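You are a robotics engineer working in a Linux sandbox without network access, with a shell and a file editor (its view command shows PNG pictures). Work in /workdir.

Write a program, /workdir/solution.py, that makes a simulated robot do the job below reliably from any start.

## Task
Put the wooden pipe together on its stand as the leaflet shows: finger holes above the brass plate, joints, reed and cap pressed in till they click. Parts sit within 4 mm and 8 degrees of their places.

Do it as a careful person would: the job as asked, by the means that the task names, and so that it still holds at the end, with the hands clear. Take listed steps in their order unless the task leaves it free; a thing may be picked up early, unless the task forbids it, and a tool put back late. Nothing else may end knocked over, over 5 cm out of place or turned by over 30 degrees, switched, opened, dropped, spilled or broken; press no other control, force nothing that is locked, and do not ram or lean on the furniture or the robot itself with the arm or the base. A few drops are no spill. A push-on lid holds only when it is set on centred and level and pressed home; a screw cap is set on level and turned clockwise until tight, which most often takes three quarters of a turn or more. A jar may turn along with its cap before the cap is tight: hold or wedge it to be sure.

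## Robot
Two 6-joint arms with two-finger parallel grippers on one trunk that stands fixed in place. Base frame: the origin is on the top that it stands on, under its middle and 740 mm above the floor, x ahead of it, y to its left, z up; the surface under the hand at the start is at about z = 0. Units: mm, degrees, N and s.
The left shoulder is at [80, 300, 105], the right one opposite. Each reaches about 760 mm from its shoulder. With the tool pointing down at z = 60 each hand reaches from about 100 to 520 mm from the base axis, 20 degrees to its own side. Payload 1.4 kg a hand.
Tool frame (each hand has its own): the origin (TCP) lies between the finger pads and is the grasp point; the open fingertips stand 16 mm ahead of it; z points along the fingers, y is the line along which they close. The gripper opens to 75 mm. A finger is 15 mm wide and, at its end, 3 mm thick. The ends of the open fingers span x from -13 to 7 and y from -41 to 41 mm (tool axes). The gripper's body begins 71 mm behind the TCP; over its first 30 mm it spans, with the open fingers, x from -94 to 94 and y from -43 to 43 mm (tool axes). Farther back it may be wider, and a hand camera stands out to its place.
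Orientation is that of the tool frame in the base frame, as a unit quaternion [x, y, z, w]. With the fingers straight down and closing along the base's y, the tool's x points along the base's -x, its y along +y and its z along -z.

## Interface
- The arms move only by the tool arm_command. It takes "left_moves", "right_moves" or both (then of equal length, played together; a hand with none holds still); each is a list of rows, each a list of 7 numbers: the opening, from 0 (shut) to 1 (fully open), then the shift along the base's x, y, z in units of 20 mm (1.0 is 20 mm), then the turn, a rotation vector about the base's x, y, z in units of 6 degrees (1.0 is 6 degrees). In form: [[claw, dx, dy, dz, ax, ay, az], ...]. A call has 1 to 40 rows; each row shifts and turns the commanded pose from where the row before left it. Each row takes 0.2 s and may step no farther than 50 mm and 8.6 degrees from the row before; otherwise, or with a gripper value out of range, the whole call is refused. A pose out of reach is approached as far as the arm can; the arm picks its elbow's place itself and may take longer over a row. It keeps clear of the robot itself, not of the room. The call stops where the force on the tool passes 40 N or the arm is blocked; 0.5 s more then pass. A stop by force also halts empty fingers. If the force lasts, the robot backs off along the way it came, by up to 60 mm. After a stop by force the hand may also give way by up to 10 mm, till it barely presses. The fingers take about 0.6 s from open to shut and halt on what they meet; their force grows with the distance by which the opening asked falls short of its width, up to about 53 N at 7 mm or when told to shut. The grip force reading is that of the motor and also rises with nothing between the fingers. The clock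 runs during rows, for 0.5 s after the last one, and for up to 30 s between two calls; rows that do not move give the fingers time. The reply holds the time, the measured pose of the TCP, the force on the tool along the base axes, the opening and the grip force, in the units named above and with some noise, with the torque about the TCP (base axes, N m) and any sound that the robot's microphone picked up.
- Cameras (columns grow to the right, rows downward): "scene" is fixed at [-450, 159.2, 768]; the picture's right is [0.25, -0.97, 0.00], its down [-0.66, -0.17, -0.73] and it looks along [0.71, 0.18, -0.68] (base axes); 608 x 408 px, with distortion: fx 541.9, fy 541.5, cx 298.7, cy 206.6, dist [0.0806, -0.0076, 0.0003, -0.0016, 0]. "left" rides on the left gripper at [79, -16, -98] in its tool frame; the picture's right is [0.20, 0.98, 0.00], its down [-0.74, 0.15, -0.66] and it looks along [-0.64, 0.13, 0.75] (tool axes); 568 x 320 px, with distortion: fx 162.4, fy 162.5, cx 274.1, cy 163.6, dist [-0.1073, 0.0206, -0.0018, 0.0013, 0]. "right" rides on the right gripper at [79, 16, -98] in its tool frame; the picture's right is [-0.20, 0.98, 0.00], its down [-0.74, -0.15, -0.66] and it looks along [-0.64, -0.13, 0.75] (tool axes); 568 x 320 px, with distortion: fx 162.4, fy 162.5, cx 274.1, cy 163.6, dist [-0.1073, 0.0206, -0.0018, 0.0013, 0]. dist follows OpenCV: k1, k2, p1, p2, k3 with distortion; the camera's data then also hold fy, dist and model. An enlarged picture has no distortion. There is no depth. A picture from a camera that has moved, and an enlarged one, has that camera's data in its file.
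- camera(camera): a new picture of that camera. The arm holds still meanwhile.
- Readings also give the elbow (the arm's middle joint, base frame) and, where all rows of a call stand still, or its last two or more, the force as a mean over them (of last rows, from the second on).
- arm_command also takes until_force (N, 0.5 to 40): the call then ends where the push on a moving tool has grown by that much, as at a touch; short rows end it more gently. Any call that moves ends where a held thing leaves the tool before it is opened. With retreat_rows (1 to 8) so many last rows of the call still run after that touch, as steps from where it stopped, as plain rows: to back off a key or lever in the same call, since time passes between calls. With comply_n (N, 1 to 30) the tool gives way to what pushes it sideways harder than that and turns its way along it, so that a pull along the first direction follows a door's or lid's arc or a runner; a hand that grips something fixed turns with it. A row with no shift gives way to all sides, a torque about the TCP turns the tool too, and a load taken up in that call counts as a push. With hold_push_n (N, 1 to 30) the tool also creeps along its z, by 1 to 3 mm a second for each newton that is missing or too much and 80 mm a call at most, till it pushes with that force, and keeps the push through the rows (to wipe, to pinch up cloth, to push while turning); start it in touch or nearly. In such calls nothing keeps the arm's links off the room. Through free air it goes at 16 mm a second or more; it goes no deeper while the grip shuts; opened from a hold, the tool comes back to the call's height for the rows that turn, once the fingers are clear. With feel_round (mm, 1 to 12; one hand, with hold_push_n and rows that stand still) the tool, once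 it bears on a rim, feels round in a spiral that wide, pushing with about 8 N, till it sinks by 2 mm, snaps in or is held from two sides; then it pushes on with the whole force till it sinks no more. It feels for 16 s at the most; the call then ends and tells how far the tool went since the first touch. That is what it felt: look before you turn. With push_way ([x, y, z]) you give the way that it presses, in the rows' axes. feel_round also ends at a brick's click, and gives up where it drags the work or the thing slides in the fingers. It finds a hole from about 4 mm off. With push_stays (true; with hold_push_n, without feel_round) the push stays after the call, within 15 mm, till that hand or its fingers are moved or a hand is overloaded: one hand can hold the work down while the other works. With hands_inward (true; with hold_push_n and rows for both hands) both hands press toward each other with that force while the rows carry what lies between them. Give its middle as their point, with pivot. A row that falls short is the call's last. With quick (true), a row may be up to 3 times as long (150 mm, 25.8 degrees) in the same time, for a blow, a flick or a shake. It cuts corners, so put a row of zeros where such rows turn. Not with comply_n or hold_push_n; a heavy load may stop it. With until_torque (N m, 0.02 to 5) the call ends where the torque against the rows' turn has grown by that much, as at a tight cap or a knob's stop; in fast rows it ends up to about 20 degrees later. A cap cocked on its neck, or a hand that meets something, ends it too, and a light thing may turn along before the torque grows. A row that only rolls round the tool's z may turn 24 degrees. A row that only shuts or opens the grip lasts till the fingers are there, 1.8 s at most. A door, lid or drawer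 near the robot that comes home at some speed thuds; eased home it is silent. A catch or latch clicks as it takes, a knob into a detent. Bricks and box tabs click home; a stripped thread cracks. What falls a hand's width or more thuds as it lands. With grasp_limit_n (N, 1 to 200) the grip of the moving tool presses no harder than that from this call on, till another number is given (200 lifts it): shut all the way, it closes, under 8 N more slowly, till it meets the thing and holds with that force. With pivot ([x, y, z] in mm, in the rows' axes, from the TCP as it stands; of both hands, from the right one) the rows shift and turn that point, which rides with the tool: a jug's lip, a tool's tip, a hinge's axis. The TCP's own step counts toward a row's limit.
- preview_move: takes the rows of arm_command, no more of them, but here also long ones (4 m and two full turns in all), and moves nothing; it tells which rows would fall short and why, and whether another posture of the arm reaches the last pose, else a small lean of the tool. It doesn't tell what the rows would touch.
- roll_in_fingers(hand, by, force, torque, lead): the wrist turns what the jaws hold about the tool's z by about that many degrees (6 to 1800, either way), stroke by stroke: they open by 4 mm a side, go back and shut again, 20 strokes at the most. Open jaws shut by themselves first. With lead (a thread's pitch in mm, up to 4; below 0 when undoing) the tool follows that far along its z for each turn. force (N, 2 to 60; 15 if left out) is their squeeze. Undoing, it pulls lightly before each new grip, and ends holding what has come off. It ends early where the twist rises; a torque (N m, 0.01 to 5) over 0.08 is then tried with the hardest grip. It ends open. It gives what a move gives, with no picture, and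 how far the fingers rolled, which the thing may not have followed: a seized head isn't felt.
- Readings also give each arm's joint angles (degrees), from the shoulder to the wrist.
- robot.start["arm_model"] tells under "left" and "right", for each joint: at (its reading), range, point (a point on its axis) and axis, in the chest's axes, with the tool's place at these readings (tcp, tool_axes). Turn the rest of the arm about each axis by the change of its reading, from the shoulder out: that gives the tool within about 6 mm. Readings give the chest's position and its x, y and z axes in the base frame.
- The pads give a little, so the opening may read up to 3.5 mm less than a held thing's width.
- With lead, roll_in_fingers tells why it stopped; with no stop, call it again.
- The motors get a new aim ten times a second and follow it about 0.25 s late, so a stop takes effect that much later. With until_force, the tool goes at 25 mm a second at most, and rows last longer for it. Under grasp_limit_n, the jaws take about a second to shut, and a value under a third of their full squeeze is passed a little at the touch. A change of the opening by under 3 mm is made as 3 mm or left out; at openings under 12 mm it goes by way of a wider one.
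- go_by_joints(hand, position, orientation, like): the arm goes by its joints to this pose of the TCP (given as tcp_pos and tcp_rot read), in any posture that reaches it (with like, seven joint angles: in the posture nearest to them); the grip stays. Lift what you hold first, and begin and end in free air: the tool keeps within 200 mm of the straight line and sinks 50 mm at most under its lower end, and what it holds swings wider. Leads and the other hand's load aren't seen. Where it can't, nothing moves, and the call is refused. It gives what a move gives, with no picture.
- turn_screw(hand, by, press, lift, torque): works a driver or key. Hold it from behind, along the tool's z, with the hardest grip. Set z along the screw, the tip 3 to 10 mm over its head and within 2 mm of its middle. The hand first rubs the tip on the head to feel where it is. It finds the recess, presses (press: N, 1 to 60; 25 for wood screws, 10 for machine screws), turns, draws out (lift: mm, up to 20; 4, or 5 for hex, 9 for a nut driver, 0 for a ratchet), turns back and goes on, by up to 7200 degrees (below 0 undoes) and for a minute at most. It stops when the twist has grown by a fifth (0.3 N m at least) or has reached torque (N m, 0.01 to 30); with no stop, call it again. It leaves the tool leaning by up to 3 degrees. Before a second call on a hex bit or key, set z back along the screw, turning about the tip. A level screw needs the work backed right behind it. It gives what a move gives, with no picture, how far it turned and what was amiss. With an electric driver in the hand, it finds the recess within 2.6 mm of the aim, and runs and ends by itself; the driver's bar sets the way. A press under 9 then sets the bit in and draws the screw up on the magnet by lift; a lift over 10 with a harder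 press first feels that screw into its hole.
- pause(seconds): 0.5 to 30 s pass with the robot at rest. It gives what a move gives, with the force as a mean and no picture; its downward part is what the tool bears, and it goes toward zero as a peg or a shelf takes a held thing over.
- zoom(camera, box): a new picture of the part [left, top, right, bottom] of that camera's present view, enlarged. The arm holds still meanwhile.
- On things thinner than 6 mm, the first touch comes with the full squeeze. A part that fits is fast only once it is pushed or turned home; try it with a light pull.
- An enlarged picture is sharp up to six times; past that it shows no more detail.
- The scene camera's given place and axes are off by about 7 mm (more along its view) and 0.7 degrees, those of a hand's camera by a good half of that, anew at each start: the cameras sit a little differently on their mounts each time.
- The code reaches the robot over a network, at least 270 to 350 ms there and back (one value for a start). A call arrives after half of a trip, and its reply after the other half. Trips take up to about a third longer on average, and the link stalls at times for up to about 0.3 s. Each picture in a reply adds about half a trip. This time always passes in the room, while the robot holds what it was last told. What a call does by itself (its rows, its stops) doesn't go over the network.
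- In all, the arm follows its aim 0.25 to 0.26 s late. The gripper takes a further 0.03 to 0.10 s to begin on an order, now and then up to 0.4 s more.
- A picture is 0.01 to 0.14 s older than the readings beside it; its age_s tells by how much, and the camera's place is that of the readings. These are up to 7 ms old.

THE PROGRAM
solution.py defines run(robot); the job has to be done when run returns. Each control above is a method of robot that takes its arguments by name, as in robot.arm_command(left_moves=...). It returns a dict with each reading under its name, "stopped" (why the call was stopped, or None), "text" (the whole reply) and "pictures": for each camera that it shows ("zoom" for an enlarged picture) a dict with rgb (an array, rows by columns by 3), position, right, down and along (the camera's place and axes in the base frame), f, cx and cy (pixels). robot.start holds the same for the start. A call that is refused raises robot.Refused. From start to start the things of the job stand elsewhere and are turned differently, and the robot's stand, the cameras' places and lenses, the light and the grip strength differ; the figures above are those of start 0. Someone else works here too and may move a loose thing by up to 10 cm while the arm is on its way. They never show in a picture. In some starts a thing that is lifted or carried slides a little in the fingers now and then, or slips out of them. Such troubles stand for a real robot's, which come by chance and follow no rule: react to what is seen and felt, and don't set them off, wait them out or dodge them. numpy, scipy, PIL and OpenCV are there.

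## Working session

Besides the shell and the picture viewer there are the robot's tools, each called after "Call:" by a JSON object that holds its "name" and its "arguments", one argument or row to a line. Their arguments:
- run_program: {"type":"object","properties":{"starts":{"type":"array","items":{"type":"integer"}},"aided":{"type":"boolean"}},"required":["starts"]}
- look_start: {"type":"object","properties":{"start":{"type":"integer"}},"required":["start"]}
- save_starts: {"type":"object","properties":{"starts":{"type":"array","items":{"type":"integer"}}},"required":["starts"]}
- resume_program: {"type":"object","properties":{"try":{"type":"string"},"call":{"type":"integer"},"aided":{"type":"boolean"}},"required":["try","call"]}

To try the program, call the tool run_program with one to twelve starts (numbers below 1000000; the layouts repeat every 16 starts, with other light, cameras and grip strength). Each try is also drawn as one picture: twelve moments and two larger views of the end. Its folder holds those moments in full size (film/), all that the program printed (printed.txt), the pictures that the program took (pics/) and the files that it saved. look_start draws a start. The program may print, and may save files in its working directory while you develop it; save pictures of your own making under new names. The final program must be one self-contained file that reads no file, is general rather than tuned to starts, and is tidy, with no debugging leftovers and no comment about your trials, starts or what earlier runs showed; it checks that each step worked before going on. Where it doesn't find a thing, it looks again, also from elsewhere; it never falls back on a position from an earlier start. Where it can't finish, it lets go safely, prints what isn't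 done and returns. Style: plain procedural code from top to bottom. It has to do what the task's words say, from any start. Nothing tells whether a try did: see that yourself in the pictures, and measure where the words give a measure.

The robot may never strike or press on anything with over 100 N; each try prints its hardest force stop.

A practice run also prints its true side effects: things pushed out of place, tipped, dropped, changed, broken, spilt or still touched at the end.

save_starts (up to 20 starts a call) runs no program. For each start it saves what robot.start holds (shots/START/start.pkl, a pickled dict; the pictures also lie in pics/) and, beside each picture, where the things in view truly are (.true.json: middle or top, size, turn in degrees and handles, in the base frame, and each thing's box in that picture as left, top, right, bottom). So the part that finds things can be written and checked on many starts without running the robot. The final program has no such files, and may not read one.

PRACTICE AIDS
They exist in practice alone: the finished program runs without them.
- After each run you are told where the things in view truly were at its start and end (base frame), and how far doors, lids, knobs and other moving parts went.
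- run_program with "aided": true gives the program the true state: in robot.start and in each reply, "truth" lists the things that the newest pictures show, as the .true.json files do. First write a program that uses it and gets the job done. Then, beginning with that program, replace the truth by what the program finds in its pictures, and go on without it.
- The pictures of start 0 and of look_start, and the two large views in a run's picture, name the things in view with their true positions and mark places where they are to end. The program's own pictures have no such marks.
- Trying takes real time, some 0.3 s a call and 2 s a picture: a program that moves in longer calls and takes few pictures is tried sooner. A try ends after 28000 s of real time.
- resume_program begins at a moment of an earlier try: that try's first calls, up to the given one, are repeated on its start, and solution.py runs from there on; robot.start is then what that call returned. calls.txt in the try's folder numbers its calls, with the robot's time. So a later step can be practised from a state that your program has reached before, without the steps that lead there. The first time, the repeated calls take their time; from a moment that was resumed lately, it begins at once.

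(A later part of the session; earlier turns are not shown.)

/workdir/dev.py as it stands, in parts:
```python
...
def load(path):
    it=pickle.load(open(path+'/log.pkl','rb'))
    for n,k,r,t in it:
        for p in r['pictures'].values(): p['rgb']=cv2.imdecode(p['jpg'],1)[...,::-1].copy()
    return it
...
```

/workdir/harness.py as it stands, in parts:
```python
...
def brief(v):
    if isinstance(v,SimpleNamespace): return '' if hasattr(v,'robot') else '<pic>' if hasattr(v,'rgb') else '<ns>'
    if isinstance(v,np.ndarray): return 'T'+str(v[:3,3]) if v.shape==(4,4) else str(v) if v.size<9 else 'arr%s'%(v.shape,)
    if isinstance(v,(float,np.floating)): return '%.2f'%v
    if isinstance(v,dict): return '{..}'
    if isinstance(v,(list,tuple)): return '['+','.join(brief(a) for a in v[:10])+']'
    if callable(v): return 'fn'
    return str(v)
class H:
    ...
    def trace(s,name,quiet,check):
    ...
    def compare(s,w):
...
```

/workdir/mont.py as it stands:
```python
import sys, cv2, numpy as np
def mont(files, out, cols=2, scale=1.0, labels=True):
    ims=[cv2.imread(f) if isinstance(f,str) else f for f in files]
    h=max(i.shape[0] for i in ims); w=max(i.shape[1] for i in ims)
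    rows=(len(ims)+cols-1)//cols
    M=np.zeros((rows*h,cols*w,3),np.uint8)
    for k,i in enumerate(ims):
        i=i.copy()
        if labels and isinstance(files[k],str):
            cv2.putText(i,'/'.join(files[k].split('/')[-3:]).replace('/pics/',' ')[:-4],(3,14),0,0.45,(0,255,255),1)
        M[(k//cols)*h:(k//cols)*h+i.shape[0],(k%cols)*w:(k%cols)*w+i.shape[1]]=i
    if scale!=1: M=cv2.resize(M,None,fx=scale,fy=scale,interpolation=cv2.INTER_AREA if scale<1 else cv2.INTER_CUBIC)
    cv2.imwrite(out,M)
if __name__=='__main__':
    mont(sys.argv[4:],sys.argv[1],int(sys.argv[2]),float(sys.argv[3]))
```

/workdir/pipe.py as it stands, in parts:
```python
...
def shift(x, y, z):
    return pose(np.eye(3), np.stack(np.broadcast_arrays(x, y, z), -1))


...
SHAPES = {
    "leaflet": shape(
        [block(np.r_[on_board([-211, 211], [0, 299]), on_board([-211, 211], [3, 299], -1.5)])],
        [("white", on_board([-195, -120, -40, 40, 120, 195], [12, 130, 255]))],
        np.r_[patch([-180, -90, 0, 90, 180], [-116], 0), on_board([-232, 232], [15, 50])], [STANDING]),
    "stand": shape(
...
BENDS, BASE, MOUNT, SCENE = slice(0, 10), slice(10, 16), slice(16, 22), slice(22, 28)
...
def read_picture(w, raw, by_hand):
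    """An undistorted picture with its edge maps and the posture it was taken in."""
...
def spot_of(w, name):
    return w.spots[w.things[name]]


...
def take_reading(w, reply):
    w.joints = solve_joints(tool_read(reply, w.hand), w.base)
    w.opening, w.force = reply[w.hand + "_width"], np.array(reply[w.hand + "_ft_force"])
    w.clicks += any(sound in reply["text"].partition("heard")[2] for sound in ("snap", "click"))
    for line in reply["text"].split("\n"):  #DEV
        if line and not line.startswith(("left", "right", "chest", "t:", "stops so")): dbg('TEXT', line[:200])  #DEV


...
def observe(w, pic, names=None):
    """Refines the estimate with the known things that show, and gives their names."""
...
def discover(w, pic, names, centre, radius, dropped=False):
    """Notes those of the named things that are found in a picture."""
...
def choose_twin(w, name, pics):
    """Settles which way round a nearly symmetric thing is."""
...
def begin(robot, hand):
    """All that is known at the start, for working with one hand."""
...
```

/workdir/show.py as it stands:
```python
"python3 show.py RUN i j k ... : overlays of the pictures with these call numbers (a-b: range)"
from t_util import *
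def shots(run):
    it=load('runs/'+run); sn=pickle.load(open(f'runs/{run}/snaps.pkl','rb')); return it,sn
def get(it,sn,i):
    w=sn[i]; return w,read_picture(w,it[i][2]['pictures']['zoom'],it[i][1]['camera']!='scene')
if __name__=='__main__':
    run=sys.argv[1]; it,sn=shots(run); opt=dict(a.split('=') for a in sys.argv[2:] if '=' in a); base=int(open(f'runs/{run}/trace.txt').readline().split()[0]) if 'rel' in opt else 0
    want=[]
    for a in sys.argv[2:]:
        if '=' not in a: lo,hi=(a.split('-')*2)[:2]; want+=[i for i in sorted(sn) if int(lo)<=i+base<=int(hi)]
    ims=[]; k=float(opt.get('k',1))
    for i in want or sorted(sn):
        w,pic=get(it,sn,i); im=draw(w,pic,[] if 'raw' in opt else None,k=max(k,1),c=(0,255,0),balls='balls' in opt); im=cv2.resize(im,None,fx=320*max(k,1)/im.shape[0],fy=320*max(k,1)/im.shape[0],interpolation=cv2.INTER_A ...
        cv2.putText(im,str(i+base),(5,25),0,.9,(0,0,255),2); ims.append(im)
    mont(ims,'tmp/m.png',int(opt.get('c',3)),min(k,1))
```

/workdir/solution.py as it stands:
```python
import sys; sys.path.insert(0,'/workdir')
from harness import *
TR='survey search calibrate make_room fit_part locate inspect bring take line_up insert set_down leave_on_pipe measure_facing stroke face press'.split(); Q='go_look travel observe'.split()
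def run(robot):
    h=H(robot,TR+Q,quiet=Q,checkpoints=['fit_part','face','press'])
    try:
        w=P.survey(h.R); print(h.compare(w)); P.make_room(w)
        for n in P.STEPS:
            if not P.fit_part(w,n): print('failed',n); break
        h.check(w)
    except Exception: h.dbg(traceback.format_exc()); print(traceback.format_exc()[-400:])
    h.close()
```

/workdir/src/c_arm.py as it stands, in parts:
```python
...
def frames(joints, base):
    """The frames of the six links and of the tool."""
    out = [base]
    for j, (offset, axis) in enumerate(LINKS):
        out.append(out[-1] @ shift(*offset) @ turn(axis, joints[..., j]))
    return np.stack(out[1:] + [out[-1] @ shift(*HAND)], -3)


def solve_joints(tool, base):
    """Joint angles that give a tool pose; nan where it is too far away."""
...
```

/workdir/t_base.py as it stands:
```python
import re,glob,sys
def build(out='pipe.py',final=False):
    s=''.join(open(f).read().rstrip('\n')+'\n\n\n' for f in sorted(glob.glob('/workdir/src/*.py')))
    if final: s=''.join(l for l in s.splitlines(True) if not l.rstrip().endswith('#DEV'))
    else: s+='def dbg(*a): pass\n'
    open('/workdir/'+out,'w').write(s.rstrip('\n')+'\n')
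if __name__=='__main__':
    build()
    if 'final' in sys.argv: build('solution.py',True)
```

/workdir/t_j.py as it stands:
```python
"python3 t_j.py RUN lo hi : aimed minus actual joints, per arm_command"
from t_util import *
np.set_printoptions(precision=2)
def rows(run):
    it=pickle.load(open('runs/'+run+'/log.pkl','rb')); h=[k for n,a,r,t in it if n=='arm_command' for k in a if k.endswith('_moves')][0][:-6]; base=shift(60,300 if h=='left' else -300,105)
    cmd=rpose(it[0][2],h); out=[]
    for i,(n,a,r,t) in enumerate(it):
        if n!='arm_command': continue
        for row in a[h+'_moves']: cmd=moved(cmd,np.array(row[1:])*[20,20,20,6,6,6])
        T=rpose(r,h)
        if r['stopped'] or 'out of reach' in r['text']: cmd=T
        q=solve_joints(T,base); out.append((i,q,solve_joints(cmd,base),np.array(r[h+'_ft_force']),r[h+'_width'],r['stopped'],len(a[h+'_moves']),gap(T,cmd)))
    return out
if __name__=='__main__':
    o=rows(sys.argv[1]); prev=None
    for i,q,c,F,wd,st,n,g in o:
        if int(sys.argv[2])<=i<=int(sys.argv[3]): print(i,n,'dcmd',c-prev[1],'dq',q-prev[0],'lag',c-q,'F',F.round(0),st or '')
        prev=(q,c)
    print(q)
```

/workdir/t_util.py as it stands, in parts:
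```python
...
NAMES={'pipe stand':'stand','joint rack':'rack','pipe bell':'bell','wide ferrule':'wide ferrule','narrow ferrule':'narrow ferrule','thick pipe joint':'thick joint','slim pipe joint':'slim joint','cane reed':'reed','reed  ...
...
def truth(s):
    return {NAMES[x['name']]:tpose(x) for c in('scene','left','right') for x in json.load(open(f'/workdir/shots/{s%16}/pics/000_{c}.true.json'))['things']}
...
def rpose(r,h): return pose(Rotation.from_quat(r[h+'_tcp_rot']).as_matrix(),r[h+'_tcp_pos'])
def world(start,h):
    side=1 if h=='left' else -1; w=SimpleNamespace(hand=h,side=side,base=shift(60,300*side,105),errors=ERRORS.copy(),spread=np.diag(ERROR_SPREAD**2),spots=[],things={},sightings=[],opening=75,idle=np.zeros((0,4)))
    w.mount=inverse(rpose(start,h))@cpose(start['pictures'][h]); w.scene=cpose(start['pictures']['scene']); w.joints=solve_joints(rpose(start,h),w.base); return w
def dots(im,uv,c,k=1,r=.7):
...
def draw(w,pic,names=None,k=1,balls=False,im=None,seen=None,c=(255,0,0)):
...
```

```bash
cd /workdir; cat > t_t.py <<'E'
"python3 t_t.py RUN lo hi names.. : truth along the calls, where it changes"
from t_util import *
it=pickle.load(open('runs/'+sys.argv[1]+'/log.pkl','rb')); base=int(open(f'runs/{sys.argv[1]}/trace.txt').readline().split()[0]); base=base if base>5 else 0; last={}
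for i,(n,a,r,t) in enumerate(it):
    out=[]
    for x in r.get('truth') or []:
        nm=NAMES[x['name']]
        if any(k in nm for k in sys.argv[4:]):
            v=np.r_[x['centre'],x['yaw'],x['tilt']]
            if nm not in last or np.abs(v-last[nm]).max()>1.1:
                last[nm]=v; out.append('%s %s y%.0f t%.0f'%(nm[:5],[int(c) for c in x['centre']],x['yaw'],x['tilt']))
    if out and int(sys.argv[2])<=i+base<=int(sys.argv[3]): print(i+base,' | '.join(out))
E
OMP_NUM_THREADS=1 python3 t_t.py 009_start3 310 1200 bell thick slim reed | head -70; python3 - <<'E'
import pickle
it=pickle.load(open('/workdir/runs/009_start3/log.pkl','rb'))
print([r['truth'] for n,a,r,t in it if r.get('truth')][-1])
E
```

```text
311 thick [259, -355, 144] y128 t1
313 thick [259, -354, 140] y129 t0
314 thick [259, -355, 137] y129 t0
315 bell [260, -356, 57] y-12 t2
316 thick [259, -356, 133] y128 t1
317 bell [259, -356, 56] y-12 t0 | thick [259, -356, 131] y128 t0
319 thick [259, -356, 129] y128 t0
339 bell [260, -355, 56] y-57 t0 | thick [260, -354, 129] y80 t1
375 bell [260, -356, 56] y-22 t0 | thick [260, -354, 130] y116 t2
395 thick [260, -354, 128] y115 t2
396 thick [260, -354, 126] y115 t2
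501 slim  [449, -405, 99] y-43 t1
505 slim  [259, -351, 252] y-9 t0
510 slim  [260, -350, 238] y-9 t0
518 slim  [259, -350, 232] y-9 t0
519 slim  [260, -352, 233] y-10 t0
523 slim  [261, -351, 231] y-9 t0
524 slim  [262, -352, 229] y-9 t0
525 slim  [261, -352, 227] y-9 t1
527 thick [262, -354, 125] y116 t2
528 slim  [262, -353, 225] y-9 t1
549 bell [260, -356, 56] y-18 t0 | thick [262, -356, 125] y120 t2 | slim  [262, -354, 224] y11 t2
551 thick [262, -354, 125] y121 t2 | slim  [262, -351, 225] y11 t2
552 thick [261, -356, 125] y121 t2 | slim  [262, -355, 224] y11 t1
562 bell [260, -357, 56] y-13 t1 | thick [262, -356, 125] y125 t2 | slim  [263, -354, 224] y31 t3
564 slim  [260, -356, 223] y31 t3
576 slim  [261, -354, 223] y31 t3
577 bell [260, -357, 56] y-6 t1 | thick [262, -357, 125] y132 t2 | slim  [261, -355, 223] y51 t3
580 slim  [259, -356, 222] y51 t4
590 bell [260, -357, 56] y2 t0 | thick [261, -357, 125] y141 t1 | slim  [259, -356, 222] y71 t4
605 bell [260, -355, 56] y28 t0 | thick [261, -355, 125] y167 t1 | slim  [259, -356, 222] y119 t3
625 slim  [261, -356, 222] y114 t3
641 slim  [259, -355, 221] y113 t3
643 slim  [258, -356, 218] y113 t3
644 slim  [259, -356, 215] y113 t2
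645 slim  [261, -357, 215] y113 t1
670 reed [508, -413, 34] y-10 t1
671 reed [511, -413, 73] y-10 t1
675 reed [265, -357, 309] y37 t1
680 reed [259, -358, 293] y37 t1
682 reed [259, -357, 296] y36 t1
689 reed [259, -359, 290] y36 t2
690 reed [259, -357, 290] y36 t1
694 reed [259, -357, 287] y36 t2
695 reed [259, -357, 283] y36 t2
696 reed [259, -357, 280] y36 t1
697 reed [260, -357, 278] y36 t1
715 reed [260, -358, 278] y27 t1
731 reed [260, -358, 278] y18 t1
746 reed [262, -358, 279] y8 t1
747 reed [260, -358, 279] y8 t0
758 reed [261, -358, 278] y-1 t1
771 reed [261, -359, 278] y4 t1
772 reed [261, -359, 279] y-5 t1
786 reed [261, -359, 278] y-16 t1
799 reed [261, -357, 278] y-12 t1
800 reed [263, -358, 279] y-21 t1
802 reed [261, -358, 279] y-22 t1
821 reed [263, -358, 279] y-32 t1
836 reed [261, -358, 278] y-32 t2
839 reed [263, -359, 278] y-32 t1
842 slim  [264, -358, 215] y114 t2 | reed [266, -359, 278] y-31 t1
843 slim  [262, -357, 215] y114 t2 | reed [264, -358, 278] y-35 t2
861 reed [265, -358, 279] y-45 t2
883 reed [263, -358, 279] y-49 t1
884 thick [261, -357, 125] y168 t1 | reed [265, -359, 281] y-70 t1
886 reed [263, -358, 278] y-71 t1
910 reed [265, -358, 278] y-71 t1
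912 slim  [266, -358, 215] y114 t3 | reed [269, -359, 278] y-71 t1
913 reed [268, -358, 278] y-74 t2
[{'name': 'pipe stand', 'centre': [259.0, -356.0, 34.0], 'size': [120.0, 120.0, 68.0], 'yaw': 116.0, 'tilt': 0, 'foot_top_z': [0.0, 68.0]}, {'name': 'pipe bell', 'centre': [259.0, -356.0, 56.0], 'size': [70.0, 70.0, 64.0], 'yaw': 30.0, 'tilt': 0, 'foot_top_z': [24.0, 88.0]}, {'name': 'wide ferrule', 'centre': [258.0, -357.0, 82.0], 'size': [34.0, 34.0, 12.0], 'yaw': 168.0, 'tilt': 0, 'foot_top_z': [76.0, 88.0]}, {'name': 'narrow ferrule', 'centre': [259.0, -357.0, 172.0], 'size': [29.0, 29.0, 12.0], 'yaw': -62.0, 'tilt': 1, 'foot_top_z': [166.0, 178.0]}, {'name': 'thick pipe joint', 'centre': [259.0, -357.0, 125.0], 'size': [31.0, 31.0, 107.0], 'yaw': 169.0, 'tilt': 1, 'foot_top_z': [71.0, 179.0]}, {'name': 'slim pipe joint', 'centre': [260.0, -357.0, 215.0], 'size': [26.0, 26.0, 107.0], 'yaw': 115.0, 'tilt': 1, 'foot_top_z': [161.0, 269.0]}, {'name': 'cane reed', 'centre': [261.0, -357.0, 277.0], 'size': [12.0, 10.0, 43.0], 'yaw': -74.0, 'tilt': 1, 'foot_top_z': [256.0, 299.0]}, {'name': 'reed cap', 'centre': [204.0, -181.0, 12.0], 'size': [24.0, 24.0, 53.0], 'yaw': 30.0, 'tilt': 90, 'foot_top_z': [0.0, 24.0]}, {'name': 'leaflet', 'centre': [415.0, -14.0, 133.0], 'size': [420.0, 193.0, 265.0], 'yaw': -34.0, 'tilt': 0, 'foot_top_z': [0.0, 265.0]}, {'name': 'joint rack', 'centre': [451.0, -405.0, 12.0], 'size': [170.0, 56.0, 24.0], 'yaw': -7.0, 'tilt': 0, 'foot_top_z': [0.0, 24.0]}]
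```

```bash
cd /workdir; tail -60 runs/009_start3/trace.txt | grep -v -E "travel|go_look|observe" | cut -c1-150 | tail -40; ls runs/009_start3 runs/009_start3/film
```

```text
1000 1577.0    -> True
1000 1577.0   on pipe reed [1.2 0.4 0.8] tilt 2.13
1000 1577.0   on pipe reed [1.2 0.4 0.8] tilt 2.13
1000 1577.0   inspect(reed,20)
1003 1582.6     recheck reed hand 1.04 1.08 144 surprise 4.85 [ 0.1  0.0 -0.2  0.1 -0.2  0.1]
1006 1586.8     recheck reed hand 1.18 1.18 133 surprise 2.29 [ 0.1 -0.2 -0.1 -0.2 -0.0 -0.0]
1006 1586.8     twins reed 2.81 2.70 2.24 1.83 2.02 2.49
1006 1586.8    -> True
1006 1586.8   CHECKPOINT 1006 face
1006 1586.8   face(reed)
1006 1586.8     facing error 8.60
1006 1586.8     stroke(reed,8.60)
1006 1586.8       stroke 8.60 -inf az 0 tilt 0.00
1006 1586.8      -> False
1006 1586.8    -> False
1006 1586.8   CHECKPOINT 1006 press
1006 1586.8   press(reed)
1006 1586.8     press -inf az 0 tilt 0.00 [ 0.0  1.3  0.9 -7.2  6.2  0.3]
1006 1586.8    -> False
1006 1586.8   on pipe reed [1.3 0.2 0.5] tilt 1.94
1006 1586.8   on pipe reed [1.3 0.2 0.5] tilt 1.94
1006 1586.8   inspect(reed,20)
1009 1591.4     recheck reed hand 0.99 1.04 145 surprise 3.72 [ 0.0  0.0 -0.0  0.1 -0.2 -0.1]
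1012 1595.9     recheck reed hand 1.25 1.23 133 surprise 2.49 [ 0.0 -0.1 -0.1 -0.1 -0.0 -0.0]
1012 1595.9     twins reed 2.75 2.54 2.08 1.69 1.94 2.41
1012 1595.9    -> True
1012 1595.9   CHECKPOINT 1012 face
1012 1595.9   face(reed)
1012 1595.9     facing error 8.78
1012 1595.9     stroke(reed,8.78)
1012 1595.9       stroke 8.78 -inf az 0 tilt 0.00
1012 1595.9      -> False
1012 1595.9    -> False
1012 1595.9   CHECKPOINT 1012 press
1012 1595.9   press(reed)
1012 1595.9     press -inf az 0 tilt 0.00 [ 0.0  1.3  0.9 -7.1  6.2  0.3]
1012 1595.9    -> False
1012 1595.9  -> False
1012 1595.9 CHECKPOINT 1012 
1012 1595.9 END cpu 110
runs/009_start3:
calls.txt
film
film.png
log.pkl
pics
printed.txt
snaps.pkl
solution.py
trace.txt
w_1006.pkl
w_1012.pkl
w_133.pkl
w_186.pkl
w_243.pkl
w_328.pkl
w_380.pkl
w_405.pkl
w_484.pkl
w_537.pkl
w_631.pkl
w_653.pkl
w_706.pkl
w_824.pkl
w_850.pkl
w_895.pkl
w_926.pkl

runs/009_start3/film:
00_0s.png
01_53s.png
02_100s.png
03_149s.png
04_240s.png
05_377s.png
06_585s.png
07_763s.png
08_939s.png
09_1099s.png
10_1352s.png
11_1597s.png
```

```bash
cd /workdir; sed -n '/fit_part(slim/,$p' runs/009_start4/trace.txt | grep -v -E "travel|go_look|observe|on pipe|scene" | cut -c1-150 | head -60; echo; sed -n '/fit_part(slim/,$p' runs/009_start7/trace.txt | grep -E "fit_part|facing error|stroke [-0-9]|turned|holes at|inserted|bear|press |plan|TEXT|gripped|FAIL|False" | cut -c1-150 | head -50
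```

```text
 383  568.8 fit_part(slim joint)
 383  568.8   locate(slim joint)
 383  568.8     inspect(slim joint)
 386  573.9       recheck slim joint hand 1.18 1.27 201 surprise 3.65 [-0.0 -0.0  0.0  0.0 -0.0 -0.0]
 389  577.7       recheck slim joint hand 1.31 1.39 196 surprise 2.37 [-0.0 -0.0 -0.0  0.0  0.0  0.0]
 389  577.7       holes slim joint 343 0.89 0.35 4
 389  577.7       holes slim joint 351 0.90 0.36 4
 389  577.7      -> True
 389  577.7    -> True
 389  577.7   bring(slim joint)
 389  577.7     plan slim joint -3.06 pick -1.54 put -1.52 spin 110 az 40 tilt 30.00 roll 0 h 42 feasible 501 195
 389  577.7     take(slim joint,T[ 1.4 -4.0 45.3])
 390  580.4      -> False
 390  580.4   locate(slim joint)
 390  580.4     inspect(slim joint)
 393  584.7       recheck slim joint hand 1.15 1.17 196 surprise 2.43 [-0.0  0.0 -0.0  0.0 -0.0 -0.0]
 396  588.7       recheck slim joint hand 1.37 1.37 199 surprise 2.19 [-0.0  0.0  0.0  0.0  0.0  0.0]
 396  588.7       holes slim joint 344 0.66 0.28 4
 396  588.7       holes slim joint 350 0.96 0.41 4
 396  588.7       holes at -9.64 yaw -129.79 stand -48.26
 396  588.7      -> True
 396  588.7    -> True
 396  588.7   bring(slim joint)
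 396  588.7     plan slim joint -3.54 pick -1.54 put -1.52 spin 120 az 40 tilt 30.00 roll 0 h 42 feasible 499 196
 396  588.7     take(slim joint,T[ 2.1 -3.7 45.3])
 397  591.3      -> False
 397  591.3   locate(slim joint)
 397  591.3     inspect(slim joint)
 400  596.0       recheck slim joint hand 1.22 1.25 196 surprise 3.28 [ 0.0  0.0 -0.0  0.0 -0.0  0.0]
 403  600.9       recheck slim joint hand 1.41 1.41 199 surprise 1.47 [-0.0 -0.0 -0.0 -0.0  0.0  0.0]
 403  600.9       holes slim joint 355 0.74 0.29 4
 403  600.9       holes slim joint 2 0.76 0.35 4
 403  600.9      -> True
 403  600.9    -> True
 403  600.9   bring(slim joint)
 403  600.9     plan slim joint -3.54 pick -1.54 put -1.52 spin 120 az 40 tilt 30.00 roll 0 h 42 feasible 499 197
 403  600.9     take(slim joint,T[ 2.1 -3.7 45.3])
 404  603.3      -> False
 404  603.3   locate(slim joint)
 404  603.3     inspect(slim joint)
 407  607.8       recheck slim joint hand 1.10 1.10 197 surprise 2.35 [ 0.0  0.0 -0.0  0.0 -0.0 -0.0]
 410  611.6       recheck slim joint hand 1.36 1.35 199 surprise 1.55 [-0.0 -0.0  0.0  0.0  0.0  0.0]
 410  611.6       holes slim joint 358 0.61 0.20 2
 410  611.6       holes slim joint 3 0.80 0.36 4
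 410  611.6      -> True
 410  611.6    -> True
 410  611.6   bring(slim joint)
 410  611.6     plan slim joint -3.53 pick -1.54 put -1.52 spin 120 az 40 tilt 30.00 roll 0 h 42 feasible 500 197
 410  611.6     take(slim joint,T[ 2.1 -3.7 45.3])
 411  614.2      -> False
 411  614.2   locate(slim joint)
 411  614.2     inspect(slim joint)
 414  618.7       recheck slim joint hand 1.16 1.19 196 surprise 1.84 [-0.0 -0.0  0.0  0.0 -0.0 -0.0]
 417  622.5       recheck slim joint hand 1.30 1.29 199 surprise 2.28 [-0.0  0.0  0.0  0.0  0.0  0.0]
 417  622.5       holes slim joint 352 0.62 0.28 4
 417  622.5       holes slim joint 3 0.70 0.30 4
 417  622.5      -> True
 417  622.5    -> True
 417  622.5   bring(slim joint)
 417  622.5     plan slim joint -3.53 pick -1.54 put -1.52 spin 120 az 40 tilt 30.00 roll 0 h 42 feasible 501 197

 433  648.0 fit_part(slim joint)
 439  657.8       holes at -151.47 yaw -91.32 stand 118.67
 439  657.8     plan slim joint -2.15 pick -0.46 put -0.63 spin 60 az 20 tilt 67.50 roll 0 h 74 feasible 393 310
 449  673.1       gripped 22.20 [ 0.1 -0.0 -0.5  0.1 -0.3 -0.1]
 476  705.3       bear 2.50 [-0.4 -0.3 -1.8 -0.1  0.1  0.1] F [0.7 0.0 3.2] w 22.50 1 True
 477  706.9       inserted slim joint 100.43 [0.0 0.0]
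 485  722.6     holes at -1.10 yaw -41.33 stand 118.65
 485  722.6     facing error 159.98
 485  722.6       stroke 80.00 1.00 az 20 tilt 67.50
 495  738.7         gripped 22.50 [0.2 0.2 0.3 0.0 0.0 0.2]
 498  747.5       turned [ 0.0  0.4  0.1  0.1 -0.2  0.1] F [-0.6 -0.2 -0.4]
 500  751.4     facing error 79.86
 500  751.4       stroke 79.86 2.49 az 300 tilt 67.50
 511  766.8         gripped 22.50 [ 0.8 -0.1 -0.0  0.2  0.2  0.2]
 514  775.6       turned [ 0.2  0.1  0.2 -0.1 -0.1  0.3] F [ 0.2  0.2 -1.1]
 540  814.6      -> False
 540  814.6    -> False
 570  871.3      -> False
 570  871.3    -> False
 600  911.5      -> False
 600  911.5    -> False
 630  956.5      -> False
 630  956.5    -> False
 656 1006.0       recheck slim joint scene FAIL 0.70 0.72 28
 660 1015.0      -> False
 660 1015.0    -> False
 690 1060.0      -> False
 690 1060.0    -> False
 690 1060.0  -> False
```

```bash
cd /workdir; grep -h "VS TRUTH" runs/00[789]_*/trace.txt | cut -c1-230; for r in 009_start3 009_start4 009_start7 009_start8; do python3 - <<E
import re,numpy as np
s=[float(m) for m in re.findall(r'surprise ([0-9.]+)',open('/workdir/runs/$r/trace.txt').read())]
print('$r',len(s),np.percentile(s,[50,75,90,97]).round(1),(np.array(s)>20).sum())
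E
done
```

```text
  30   66.2 VS TRUTH leafl 2.4/-0.5 t0 y-1|stand 0.7/0.1 t0 y0|rack 0.9/-0.1 t0 y-180|bell 1.8/-0.0 t0|wide  0.6/-0.0 t0|thick 1.6/0.0 t12|narro 1.0/-0.0 t0|slim  0.3/-0.5 t0|reed 1.4/-0.5 t0 y177|cap 0.8/-0.0 t0
  64  125.4 VS TRUTH leafl MISSING|stand 0.2/0.1 t0 y1|rack 0.2/-0.0 t0 y180|bell 0.4/-0.1 t0|wide  MISSING|thick MISSING|narro MISSING|slim  MISSING|reed MISSING|cap MISSING
  48  109.5 VS TRUTH leafl 0.5/-0.5 t0 y0|stand 0.5/-0.0 t1 y0|rack 1.3/-0.0 t0 y-0|bell 1.3/-0.1 t0|wide  2.6/0.0 t0|thick 0.1/0.0 t89|narro 0.6/-0.0 t0|slim  1.2/-0.4 t0|reed 1.4/-0.5 t0 y-150|cap 550.0/0.0 t18
  36   71.1 VS TRUTH leafl 1.4/-0.5 t0 y-1|stand 1.1/0.1 t0 y-1|rack 0.5/-0.1 t0 y-0|bell 0.4/0.2 t0|wide  0.3/-0.0 t0|thick 0.7/0.0 t89|narro 0.6/-0.0 t0|slim  1.7/-0.5 t0|reed 0.5/-0.5 t0 y-140|cap 0.9/-0.2 t1
  29   60.6 VS TRUTH leafl 3.3/-0.5 t0 y0|stand 0.8/0.2 t0 y-0|rack 5.5/0.0 t0 y-180|bell 1.4/-0.1 t0|wide  3.9/-0.1 t0|thick 1.9/-0.0 t2|narro 1.1/-0.0 t0|slim  2.4/-0.5 t0|reed 2.8/-0.5 t0 y-174|cap 0.5/-0.0 t1
  30   63.0 VS TRUTH leafl 13.8/-0.5 t0 y2|stand 5.4/0.1 t0 y2|rack 3.7/0.0 t0 y-179|bell 10.9/0.0 t0|wide  26.6/0.0 t0|thick 2.6/-0.0 t86|narro 10.1/-0.0 t0|slim  2.7/-0.6 t0|reed 0.2/-0.5 t0 y-173|cap 322.2/-0.0 t46
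 108  223.3 VS TRUTH leafl 1.2/-0.5 t0 y0|stand 0.8/0.5 t0 y0|rack 0.4/-0.1 t0 y-0|bell 0.6/-0.2 t0|wide  MISSING|thick 0.9/-0.2 t87|narro MISSING|slim  0.2/-0.6 t0|reed 0.9/-0.4 t0 y-1|cap 1.3/0.0 t1
  93  185.8 VS TRUTH leafl 3.4/-0.4 t0 y0|stand 0.5/0.4 t0 y-0|rack 0.3/0.0 t0 y180|bell 0.4/0.1 t0|wide  MISSING|thick 0.6/-0.2 t2|narro 0.4/-0.2 t0|slim  0.1/-0.5 t0|reed MISSING|cap 1.0/-0.1 t0
  54  104.2 VS TRUTH leafl 3.6/-0.5 t0 y-1|stand 1.2/-0.2 t1 y-0|rack 1.0/-0.1 t0 y-0|bell 0.3/0.2 t0|wide  3.6/-0.0 t0|thick 5.0/0.1 t88|narro MISSING|slim  0.8/-0.6 t0|reed 1.1/-0.4 t0 y-180|cap 0.4/0.0 t0
  62  113.6 VS TRUTH leafl 15.3/-0.5 t0 y-1|stand 5.5/0.0 t0 y-1|rack 2.8/-0.1 t0 y179|bell 6.7/0.1 t0|wide  MISSING|thick MISSING|narro 8.5/0.1 t0|slim  6.7/-0.5 t0|reed MISSING|cap MISSING
009_start3 208 [ 1.8  3.3  6.3 14. ] 4
009_start4 97 [1.  2.4 3.7 6.7] 1
009_start7 236 [ 1.5  2.7  7.7 17.1] 7
009_start8 177 [ 1.2  3.2 13.8 31.4] 12
```

```bash
cd /workdir; OMP_NUM_THREADS=1 python3 show.py 009_start8 6-29 c=3 k=0.8
```

```text
(no output)
```

View /workdir/tmp/m.png

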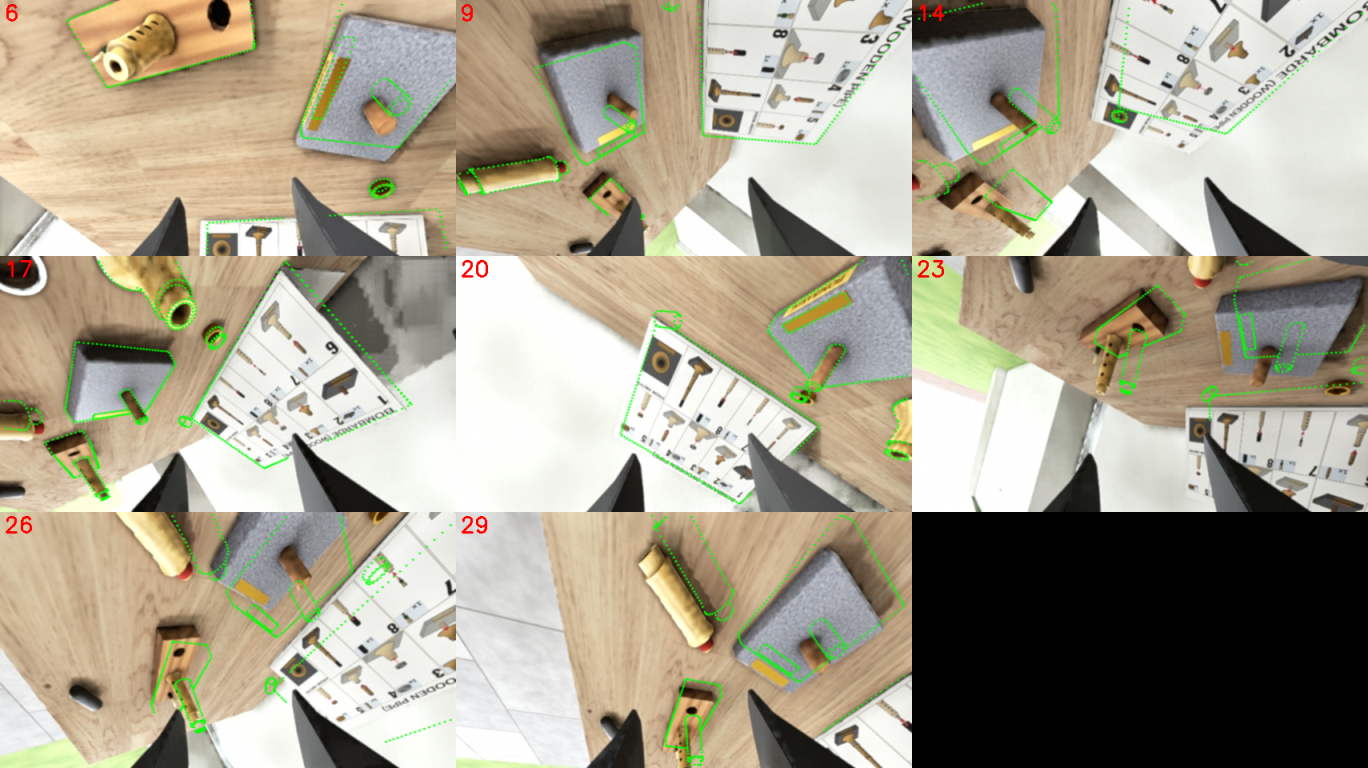

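```bash
cd /workdir; cat > t_boot.py <<'E'
"offline replay of the first pictures of runs: calibration robustness"
from t_util import *
import glob,time,harness
class Fake: pass
def replay(run,nmax=10,verbose=False):
    it=load('runs/'+run); R=Fake(); R.start=it[0][2]; hand=[k for n,a,r,t in it if n=='arm_command' for k in a if k.endswith('_moves')][0][:-6]
    w=begin(R,hand); P.dbg=(lambda *a: print('   ',*[harness.brief(v) for v in a])) if verbose else (lambda *a:None); n=0; pics=[]; seen=[]
    scene=[i for i,x in enumerate(it[:4]) if x[0]=='zoom' and x[1]['camera']=='scene'][-1]
    discover(w,read_picture(w,it[scene][2]['pictures']['zoom'],False),["leaflet","stand","rack","bell"],np.array([300,0,0]),750)
    for i,(name,a,r,t) in enumerate(it):
        if name=='arm_command': take_reading(w,r)
        if name=='zoom' and a['camera']!='scene':
            pic=read_picture(w,r['pictures']['zoom'],True); pics.append(pic); s=observe(w,pic); seen.append(len(s))
            if verbose: print(i,s)
            discover(w,pic,[k for k in SHAPES if k not in w.things],w.base[:3,3],640); n+=1
            if n>=nmax: break
    choose_twin(w,'stand',pics)
    h=Fake(); tr=truth(int(run.split('start')[1])); h.truth=lambda: tr; h.dbg=lambda *a:None
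    return w,pics,seen,harness.H.compare(h,w)
if __name__=='__main__':
    runs=sys.argv[1:] or [p.split('/')[1] for p in sorted(glob.glob('runs/00[5-9]_*/snaps.pkl'))]
    for run in runs:
        t=time.time(); w,pics,seen,c=replay(run,8,len(runs)==1); print(run,'%.0fs'%(time.time()-t),seen,'|'.join(x.split(' t')[0].split('/')[0].replace(' MISSING',' -') for x in (c or '').split('|')),flush=True)
E
python3 t_base.py; OMP_NUM_THREADS=1 python3 t_boot.py 009_start8 | cut -c1-150 | head -20; OMP_NUM_THREADS=1 python3 t_boot.py
```

```text
    seek leaflet 2.07 0.94 0.66 0.67 0.97 T[557.8 -67.8   0.0]
    seek rack 1.60 0.53 0.46 0.86 1.00 T[ 384.3 -454.3    0.0]
    seek stand 2.08 0.78 0.63 0.96 1.00 T[ 299.7 -243.6    0.0]
    seek bell 1.76 0.78 0.50 0.68 1.00 T[ 200.0 -116.4    0.0]
6 ['leaflet', 'rack', 'stand']
    seek thick joint 0.56 0.30 0.22 0.06 1.00 T[ 282.6 -164.9   15.9]
    seek slim joint 0.97 0.45 0.35 0.25 1.00 T[ 395.1 -463.2    7.0]
    seek reed 0.80 0.50 0.27 0.04 0.80 T[ 425.7 -503.8   11.0]
    seek wide ferrule 0.34 0.21 0.11 0.03 1.00 T[ 418.5 -188.4    0.0]
    seek narrow ferrule 1.81 0.71 0.68 0.61 1.00 T[ 362.4 -106.5    0.0]
9 []
    seek thick joint 1.64 0.81 0.51 0.47 0.93 T[ 259.9 -312.4   15.9]
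    seek cap 1.45 0.51 0.53 0.59 0.90 T[ 302.2 -508.6   12.0]
    seek wide ferrule 0.64 0.26 0.14 0.35 1.00 T[ 344.7 -140.8    0.0]
    TEXT stopped in row 8 (right hand): the arm was blocked; the commanded pose is now the measured one
14 []
    seek slim joint 0.81 0.37 0.24 0.29 0.63 T[ 333.2 -435.8    7.0]
    seek wide ferrule 0.73 0.40 0.16 0.25 1.00 T[ 458.7 -130.1    0.0]
17 ['leaflet', 'thick joint']
    seek slim joint 1.45 0.71 0.41 0.48 0.93 T[ 412.7 -421.1    7.0]
007_start11 8s [1, 1, 3, 4, 6, 5, 3, 6] leafl 4.2|stand 1.4|rack 1.1|bell 1.4|wide  0.9|thick 1.7|narro 1.4|slim  0.5|cap 0.7
007_start12 7s [3, 4, 2, 3, 1, 2, 3, 2] stand 0.3|rack 1.1|bell 0.9|wide  1.2|thick 0.2|narro 1.0|slim  -|reed 2.1|cap -
007_start2 10s [2, 1, 0, 1, 2, 2, 2, 3] leafl 3.5|stand 0.5|rack 1.4|bell 1.0|wide  2.8|thick 1.0|narro 1.2|slim  1.6|cap 1.0
007_start7 7s [4, 3, 2, 2, 2, 2, 5, 4] leafl 1.0|stand 0.7|rack 0.2|bell 0.5|wide  1.3|thick -|narro -|slim  0.4|reed 0.3|cap 0.9
008_start4 7s [2, 3, 4, 2, 2, 2, 2, 3] leafl 3.2|stand 0.4|rack 2.8|bell 0.6|wide  0.3|thick 0.9|narro 0.2|slim  -|reed 1.5|cap 1.0
008_start8 8s [2, 5, 3, 3, 3, 0, 0, 0] leafl 7.1|stand 0.7|rack 4.0|bell 2.7|wide  -|thick -|narro 1.9|slim  2.9|reed 1.9|cap 9.9
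009_start3 10s [3, 2, 5, 6, 5, 3, 4, 3] leafl 2.4|stand 1.0|rack 0.6|bell 0.7|wide  -|thick -|narro -|slim  1.1|reed 1.0|cap 2.2
009_start4 8s [2, 2, 2, 2, 3, 4, 3, 2] leafl 4.7|stand 1.1|rack 7.8|bell 2.0|wide  0.5|thick 0.8|narro 2.2|slim  3.1|reed -|cap 1.8
009_start7 7s [3, 2, 2, 1, 2, 1, 2, 5] leafl 4.8|stand 1.5|rack 0.8|bell 1.6|wide  6.8|thick -|narro -|slim  1.1|reed 1.1|cap 1.3
009_start8 8s [3, 0, 0, 2, 1, 0, 0, 2] leafl 37.0|stand 3.3|rack 11.3|bell 21.8|wide  -|thick 41.7|narro 6.8|slim  70.8|reed 18.6|cap 73.4
```

```bash
cd /workdir; cat > t_x.py <<'E'
from t_util import *
from show import shots,get
import glob
np.set_printoptions(precision=2)
for run in ['009_start3','009_start4','009_start7','009_start8','008_start4','008_start8']:
    sn=pickle.load(open(f'runs/{run}/snaps.pkl','rb')); w=sn[max(sn)]; print(run,w.errors[:16],w.errors[MOUNT])
it,sn=shots('009_start8'); wf=sn[max(sn)]; ims=[]
for i in (6,9,14,17,20,23,26,29):
    w,pic=get(it,sn,i); w.errors=wf.errors; w.spread=wf.spread
    w.things={n:k for k,n in enumerate(('stand','rack','leaflet'))}; w.spots=[spot_of(wf,n) for n in w.things]
    im=draw(w,pic,c=(0,255,0)); cv2.putText(im,str(i),(5,25),0,.9,(0,0,255),2); ims.append(im); print(i,pic.joints)
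mont(ims,'tmp/m.png',3,0.8)
E
OMP_NUM_THREADS=1 python3 t_x.py; OMP_NUM_THREADS=1 python3 t_j.py 009_start8 1 16 | cut -c1-250; grep -h "TEXT" runs/00[789]*/trace.txt | cut -c1-170 | head -20
```

```text
009_start3 [ 0.22  0.25 -1.17  0.14  0.32 -1.65  0.49  0.24  0.12  0.69  8.12 -0.82 -2.64  0.02 -0.87  0.00] [-0.76 -1.52  0.73  0.03 -0.26 -0.19]
009_start4 [-0.57  0.11 -1.03  1.62 -1.55 -4.64  0.29  0.24  0.09  0.76 11.54 -0.69 -4.78 -0.09 -0.80 -0.00] [-2.24 -3.21  0.78 -0.48  0.12 -0.11]
009_start7 [ 0.90  1.54 -1.58 -1.59  3.48  0.97  0.36  0.17  0.27  0.61 -8.34  3.84 -0.01  0.01 -1.31  0.00] [ 5.78  2.52 -1.03  0.08 -0.16 -0.26]
009_start8 [ 0.13  0.54  0.20 -5.97 -0.26  1.08  1.17  0.13  0.07  0.43 -6.76  1.55  2.52 -0.78 -0.67  0.00] [-3.67 -5.71 -2.23  0.53 -0.76 -0.98]
008_start4 [-0.57 -0.08 -0.17  1.48 -1.55 -4.52  0.34  0.09  0.12  0.78 11.79 -0.22 -3.84 -0.19 -0.82 -0.00] [-1.55 -2.87  1.36 -0.30  0.04 -0.18]
008_start8 [  0.04   1.19  -1.20  -5.79   0.01   0.32   0.76   0.35   0.07   0.48 -10.65   0.04   4.29  -0.20  -1.40   0.00] [-3.30 -5.21  1.92  0.30 -0.50 -0.45]
6 [ -4.26   9.43  80.74  82.11  -2.61 -50.37]
9 [ 46.23 -59.96 123.74  74.67  28.79  83.94]
14 [ 75.34 -59.37 142.23  66.58  63.47  95.76]
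17 [ 89.18 -35.13 125.23  77.33  55.80  94.37]
20 [ -43.15  -29.50  121.95   67.38  -56.10 -106.40]
23 [-38.24 -66.18 127.13  72.92 -19.31 -42.59]
26 [-48.69 -34.99 121.35  81.92 -35.23 -35.71]
29 [-18.75 -24.73 114.55  81.82  -0.27  -1.72]
 222  334.5     TEXT heard: snap
 227  342.5     TEXT stops so far: 1, the hardest at 53 N
 227  342.5     TEXT stopped in row 2 (left hand): the force on the tool passed its limit at 53 N (the readings are from after the stop); the commanded pose is now the me
 228  344.4     TEXT stops so far: 1, the hardest at 53 N
 229  345.8       TEXT stops so far: 1, the hardest at 53 N
 230  348.3       TEXT stops so far: 1, the hardest at 53 N
 232  352.0         TEXT stops so far: 1, the hardest at 53 N
 235  356.9         TEXT stops so far: 1, the hardest at 53 N
 396  655.0     TEXT heard: snap
 644 1032.4     TEXT heard: snap
 944 1491.9     TEXT heard: snap
 322  488.1     TEXT heard: snap
 372  560.1     TEXT heard: snap
  11   26.3         TEXT stopped in row 8 (right hand): the arm was blocked; the commanded pose is now the measured oneTraceback (most recent call last):
  File "/workdir/t_j.py", line 17, in <module>
    if int(sys.argv[2])<=i<=int(sys.argv[3]): print(i,n,'dcmd',c-prev[1],'dq',q-prev[0],'lag',c-q,'F',F.round(0),st or '')
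                                                                 ~~~~^^^
TypeError: 'NoneType' object is not subscriptable
```

View /workdir/tmp/m.png

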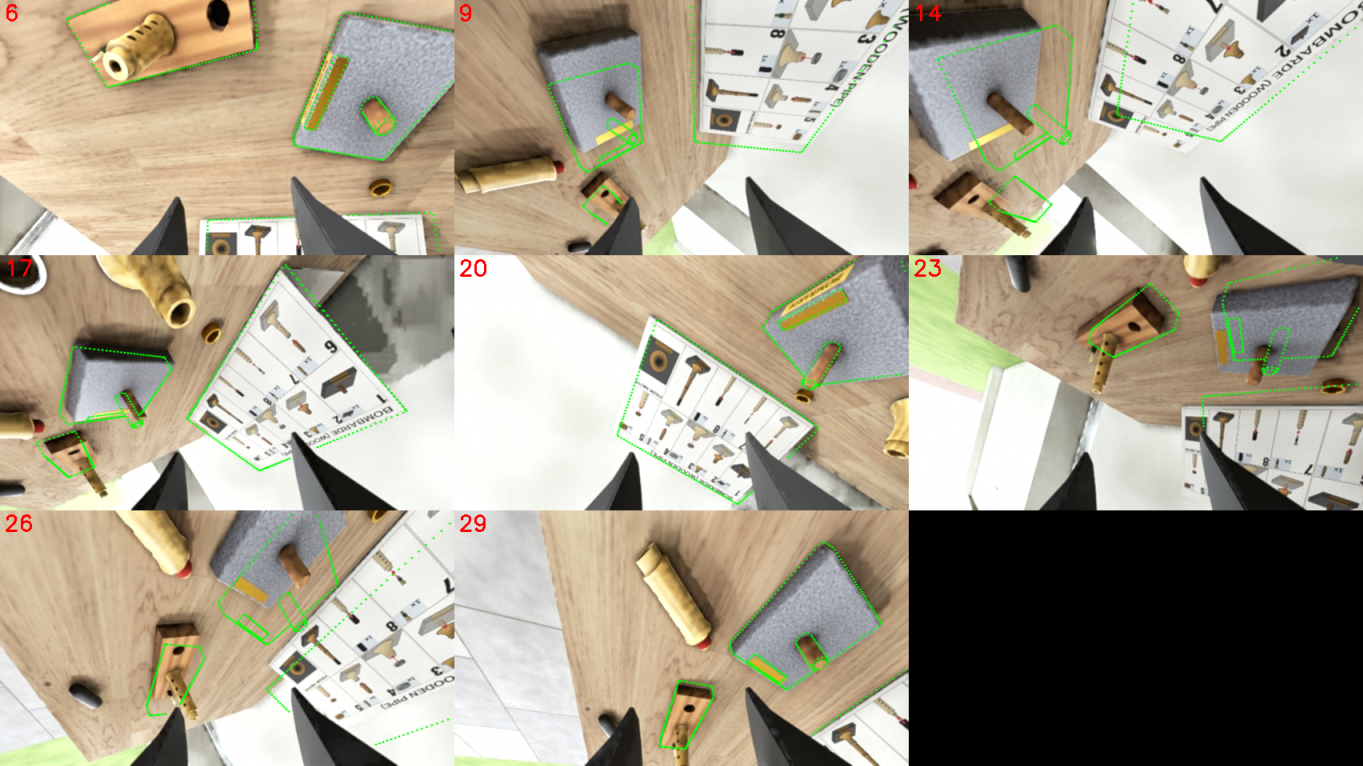

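```bash
cd /workdir; cat > t_x.py <<'E'
from t_util import *
it=pickle.load(open('runs/009_start8/log.pkl','rb')); base=shift(60,-300,105)
for i,(n,a,r,t) in enumerate(it[:70]):
    if n=='arm_command':
        q=solve_joints(rpose(r,'right'),base); ch=frames(q,base); print(i,q,np.array(r['right_joint angles']),'r wrist',np.hypot(*(ch[4,:2,3]-base[:2,3])).round(),r['stopped'] or '')
E
OMP_NUM_THREADS=1 python3 t_x.py
```

```text
3 [-58.7   1.2  97.4  81.1   0.5 -58.1] [-58.8   1.3   0.0  97.4  81.1  90.5 -58.2] r wrist 278.0 
5 [ -4.4   9.4  80.7  82.1  -2.6 -50.5] [ -4.5   9.4   0.0  80.7  82.1  87.3 -50.6] r wrist 319.0 
8 [ 46.6 -59.7 123.7  73.7  29.1  84.2] [ 46.8 -59.5   0.0 123.6  73.7 119.2  84.4] r wrist 36.0 
11 [ 66.8 -10.0 107.6  80.3  60.3 105.7] [ 66.8  -9.8   0.0 107.6  80.1 150.4 105.7] r wrist 229.0 stopped in row 8 (right hand): the arm was blocked; the commanded pose is now the measured one
13 [ 74.9 -59.4 142.4  66.0  62.5  97.0] [ 74.8 -59.3   0.0 142.4  65.6 152.5  96.7] r wrist 67.0 
16 [ 89.0 -35.5 125.5  74.8  56.3  91.9] [ 89.2 -35.2   0.0 125.4  74.9 146.4  92.1] r wrist 132.0 
19 [ -43.4  -29.2  121.9   67.3  -56.3 -106.4] [ -43.3  -29.0    0.0  121.9   67.1   33.8 -106.3] r wrist 165.0 
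22 [-38.6 -66.5 127.4  72.3 -20.1 -43.5] [-40.2 -66.3   0.0 127.3  72.6  68.7 -44.7] r wrist 17.0 
25 [-48.5 -35.1 121.4  81.8 -35.1 -35.9] [-48.6 -35.0   0.0 121.4  81.7  54.8 -36.0] r wrist 125.0 
28 [-18.7 -24.8 114.6  81.8  -0.4  -1.7] [-18.7 -24.8   0.0 114.6  81.8  89.7  -1.6] r wrist 165.0 
31 [-9.9 -1.2 96.7 81.0  2.4 -7.0] [-9.9 -1.2  0.0 96.7 80.9 92.4 -7.0] r wrist 269.0 
34 [22.2 -4.6 98.5 78.9  1.7 62.3] [22.3 -4.5  0.0 98.4 78.9 91.7 62.4] r wrist 257.0 
37 [-18.6   3.7  91.7  63.2  13.5  79.2] [-18.5   3.9   0.0  91.5  63.2 103.6  79.2] r wrist 314.0 
40 [ -2.8 -13.0 105.2  76.6   5.9  74.9] [ -2.7 -12.9   0.0 105.1  76.6  95.9  75.1] r wrist 223.0 
43 [25.0 -4.7 85.2 80.5 11.3 95.4] [ 25.1  -4.6   0.0  85.1  80.5 101.4  95.4] r wrist 255.0 
46 [ 63.0 -16.4 105.8  82.7  -7.5  15.1] [ 63.1 -16.3   0.0 105.7  82.7  82.5  15.2] r wrist 201.0 
49 [-21.3   9.4  74.1  80.1   3.3 -57.2] [-21.4   9.4   0.0  74.0  80.1  93.2 -57.3] r wrist 321.0 
52 [ 1.6  9.1 80.1 81.3 -4.6 36.2] [  1.6   9.0   0.0  80.2  81.2  85.3  36.2] r wrist 319.0 
55 [29.1 -5.3 95.2 82.6  1.1 55.9] [29.2 -5.3  0.0 95.1 82.6 91.1 56.1] r wrist 251.0 
58 [-40.3  -0.8  91.8  81.9  -0.2  30.2] [-40.2  -0.8   0.0  91.7  81.9  89.9  30.3] r wrist 272.0 
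61 [-28.8  30.0  55.4  81.8   0.0  71.1] [-28.7  30.3   0.0  55.0  82.1  90.0  71.1] r wrist 408.0 
64 [ 36.7 -19.7 122.6  80.5  -1.9  59.4] [ 36.9 -19.6   0.0 122.5  80.4  88.1  59.6] r wrist 180.0 
67 [ 33.5   6.4 104.9  67.5  -0.6 -20.6] [ 33.4   6.5   0.0 104.8  67.5  89.4 -20.7] r wrist 302.0 
69 [ 33.4   6.7 104.4  67.7  -0.6 -20.9] [ 33.4   6.7   0.0 104.4  67.6  89.4 -20.9] r wrist 303.0 
```

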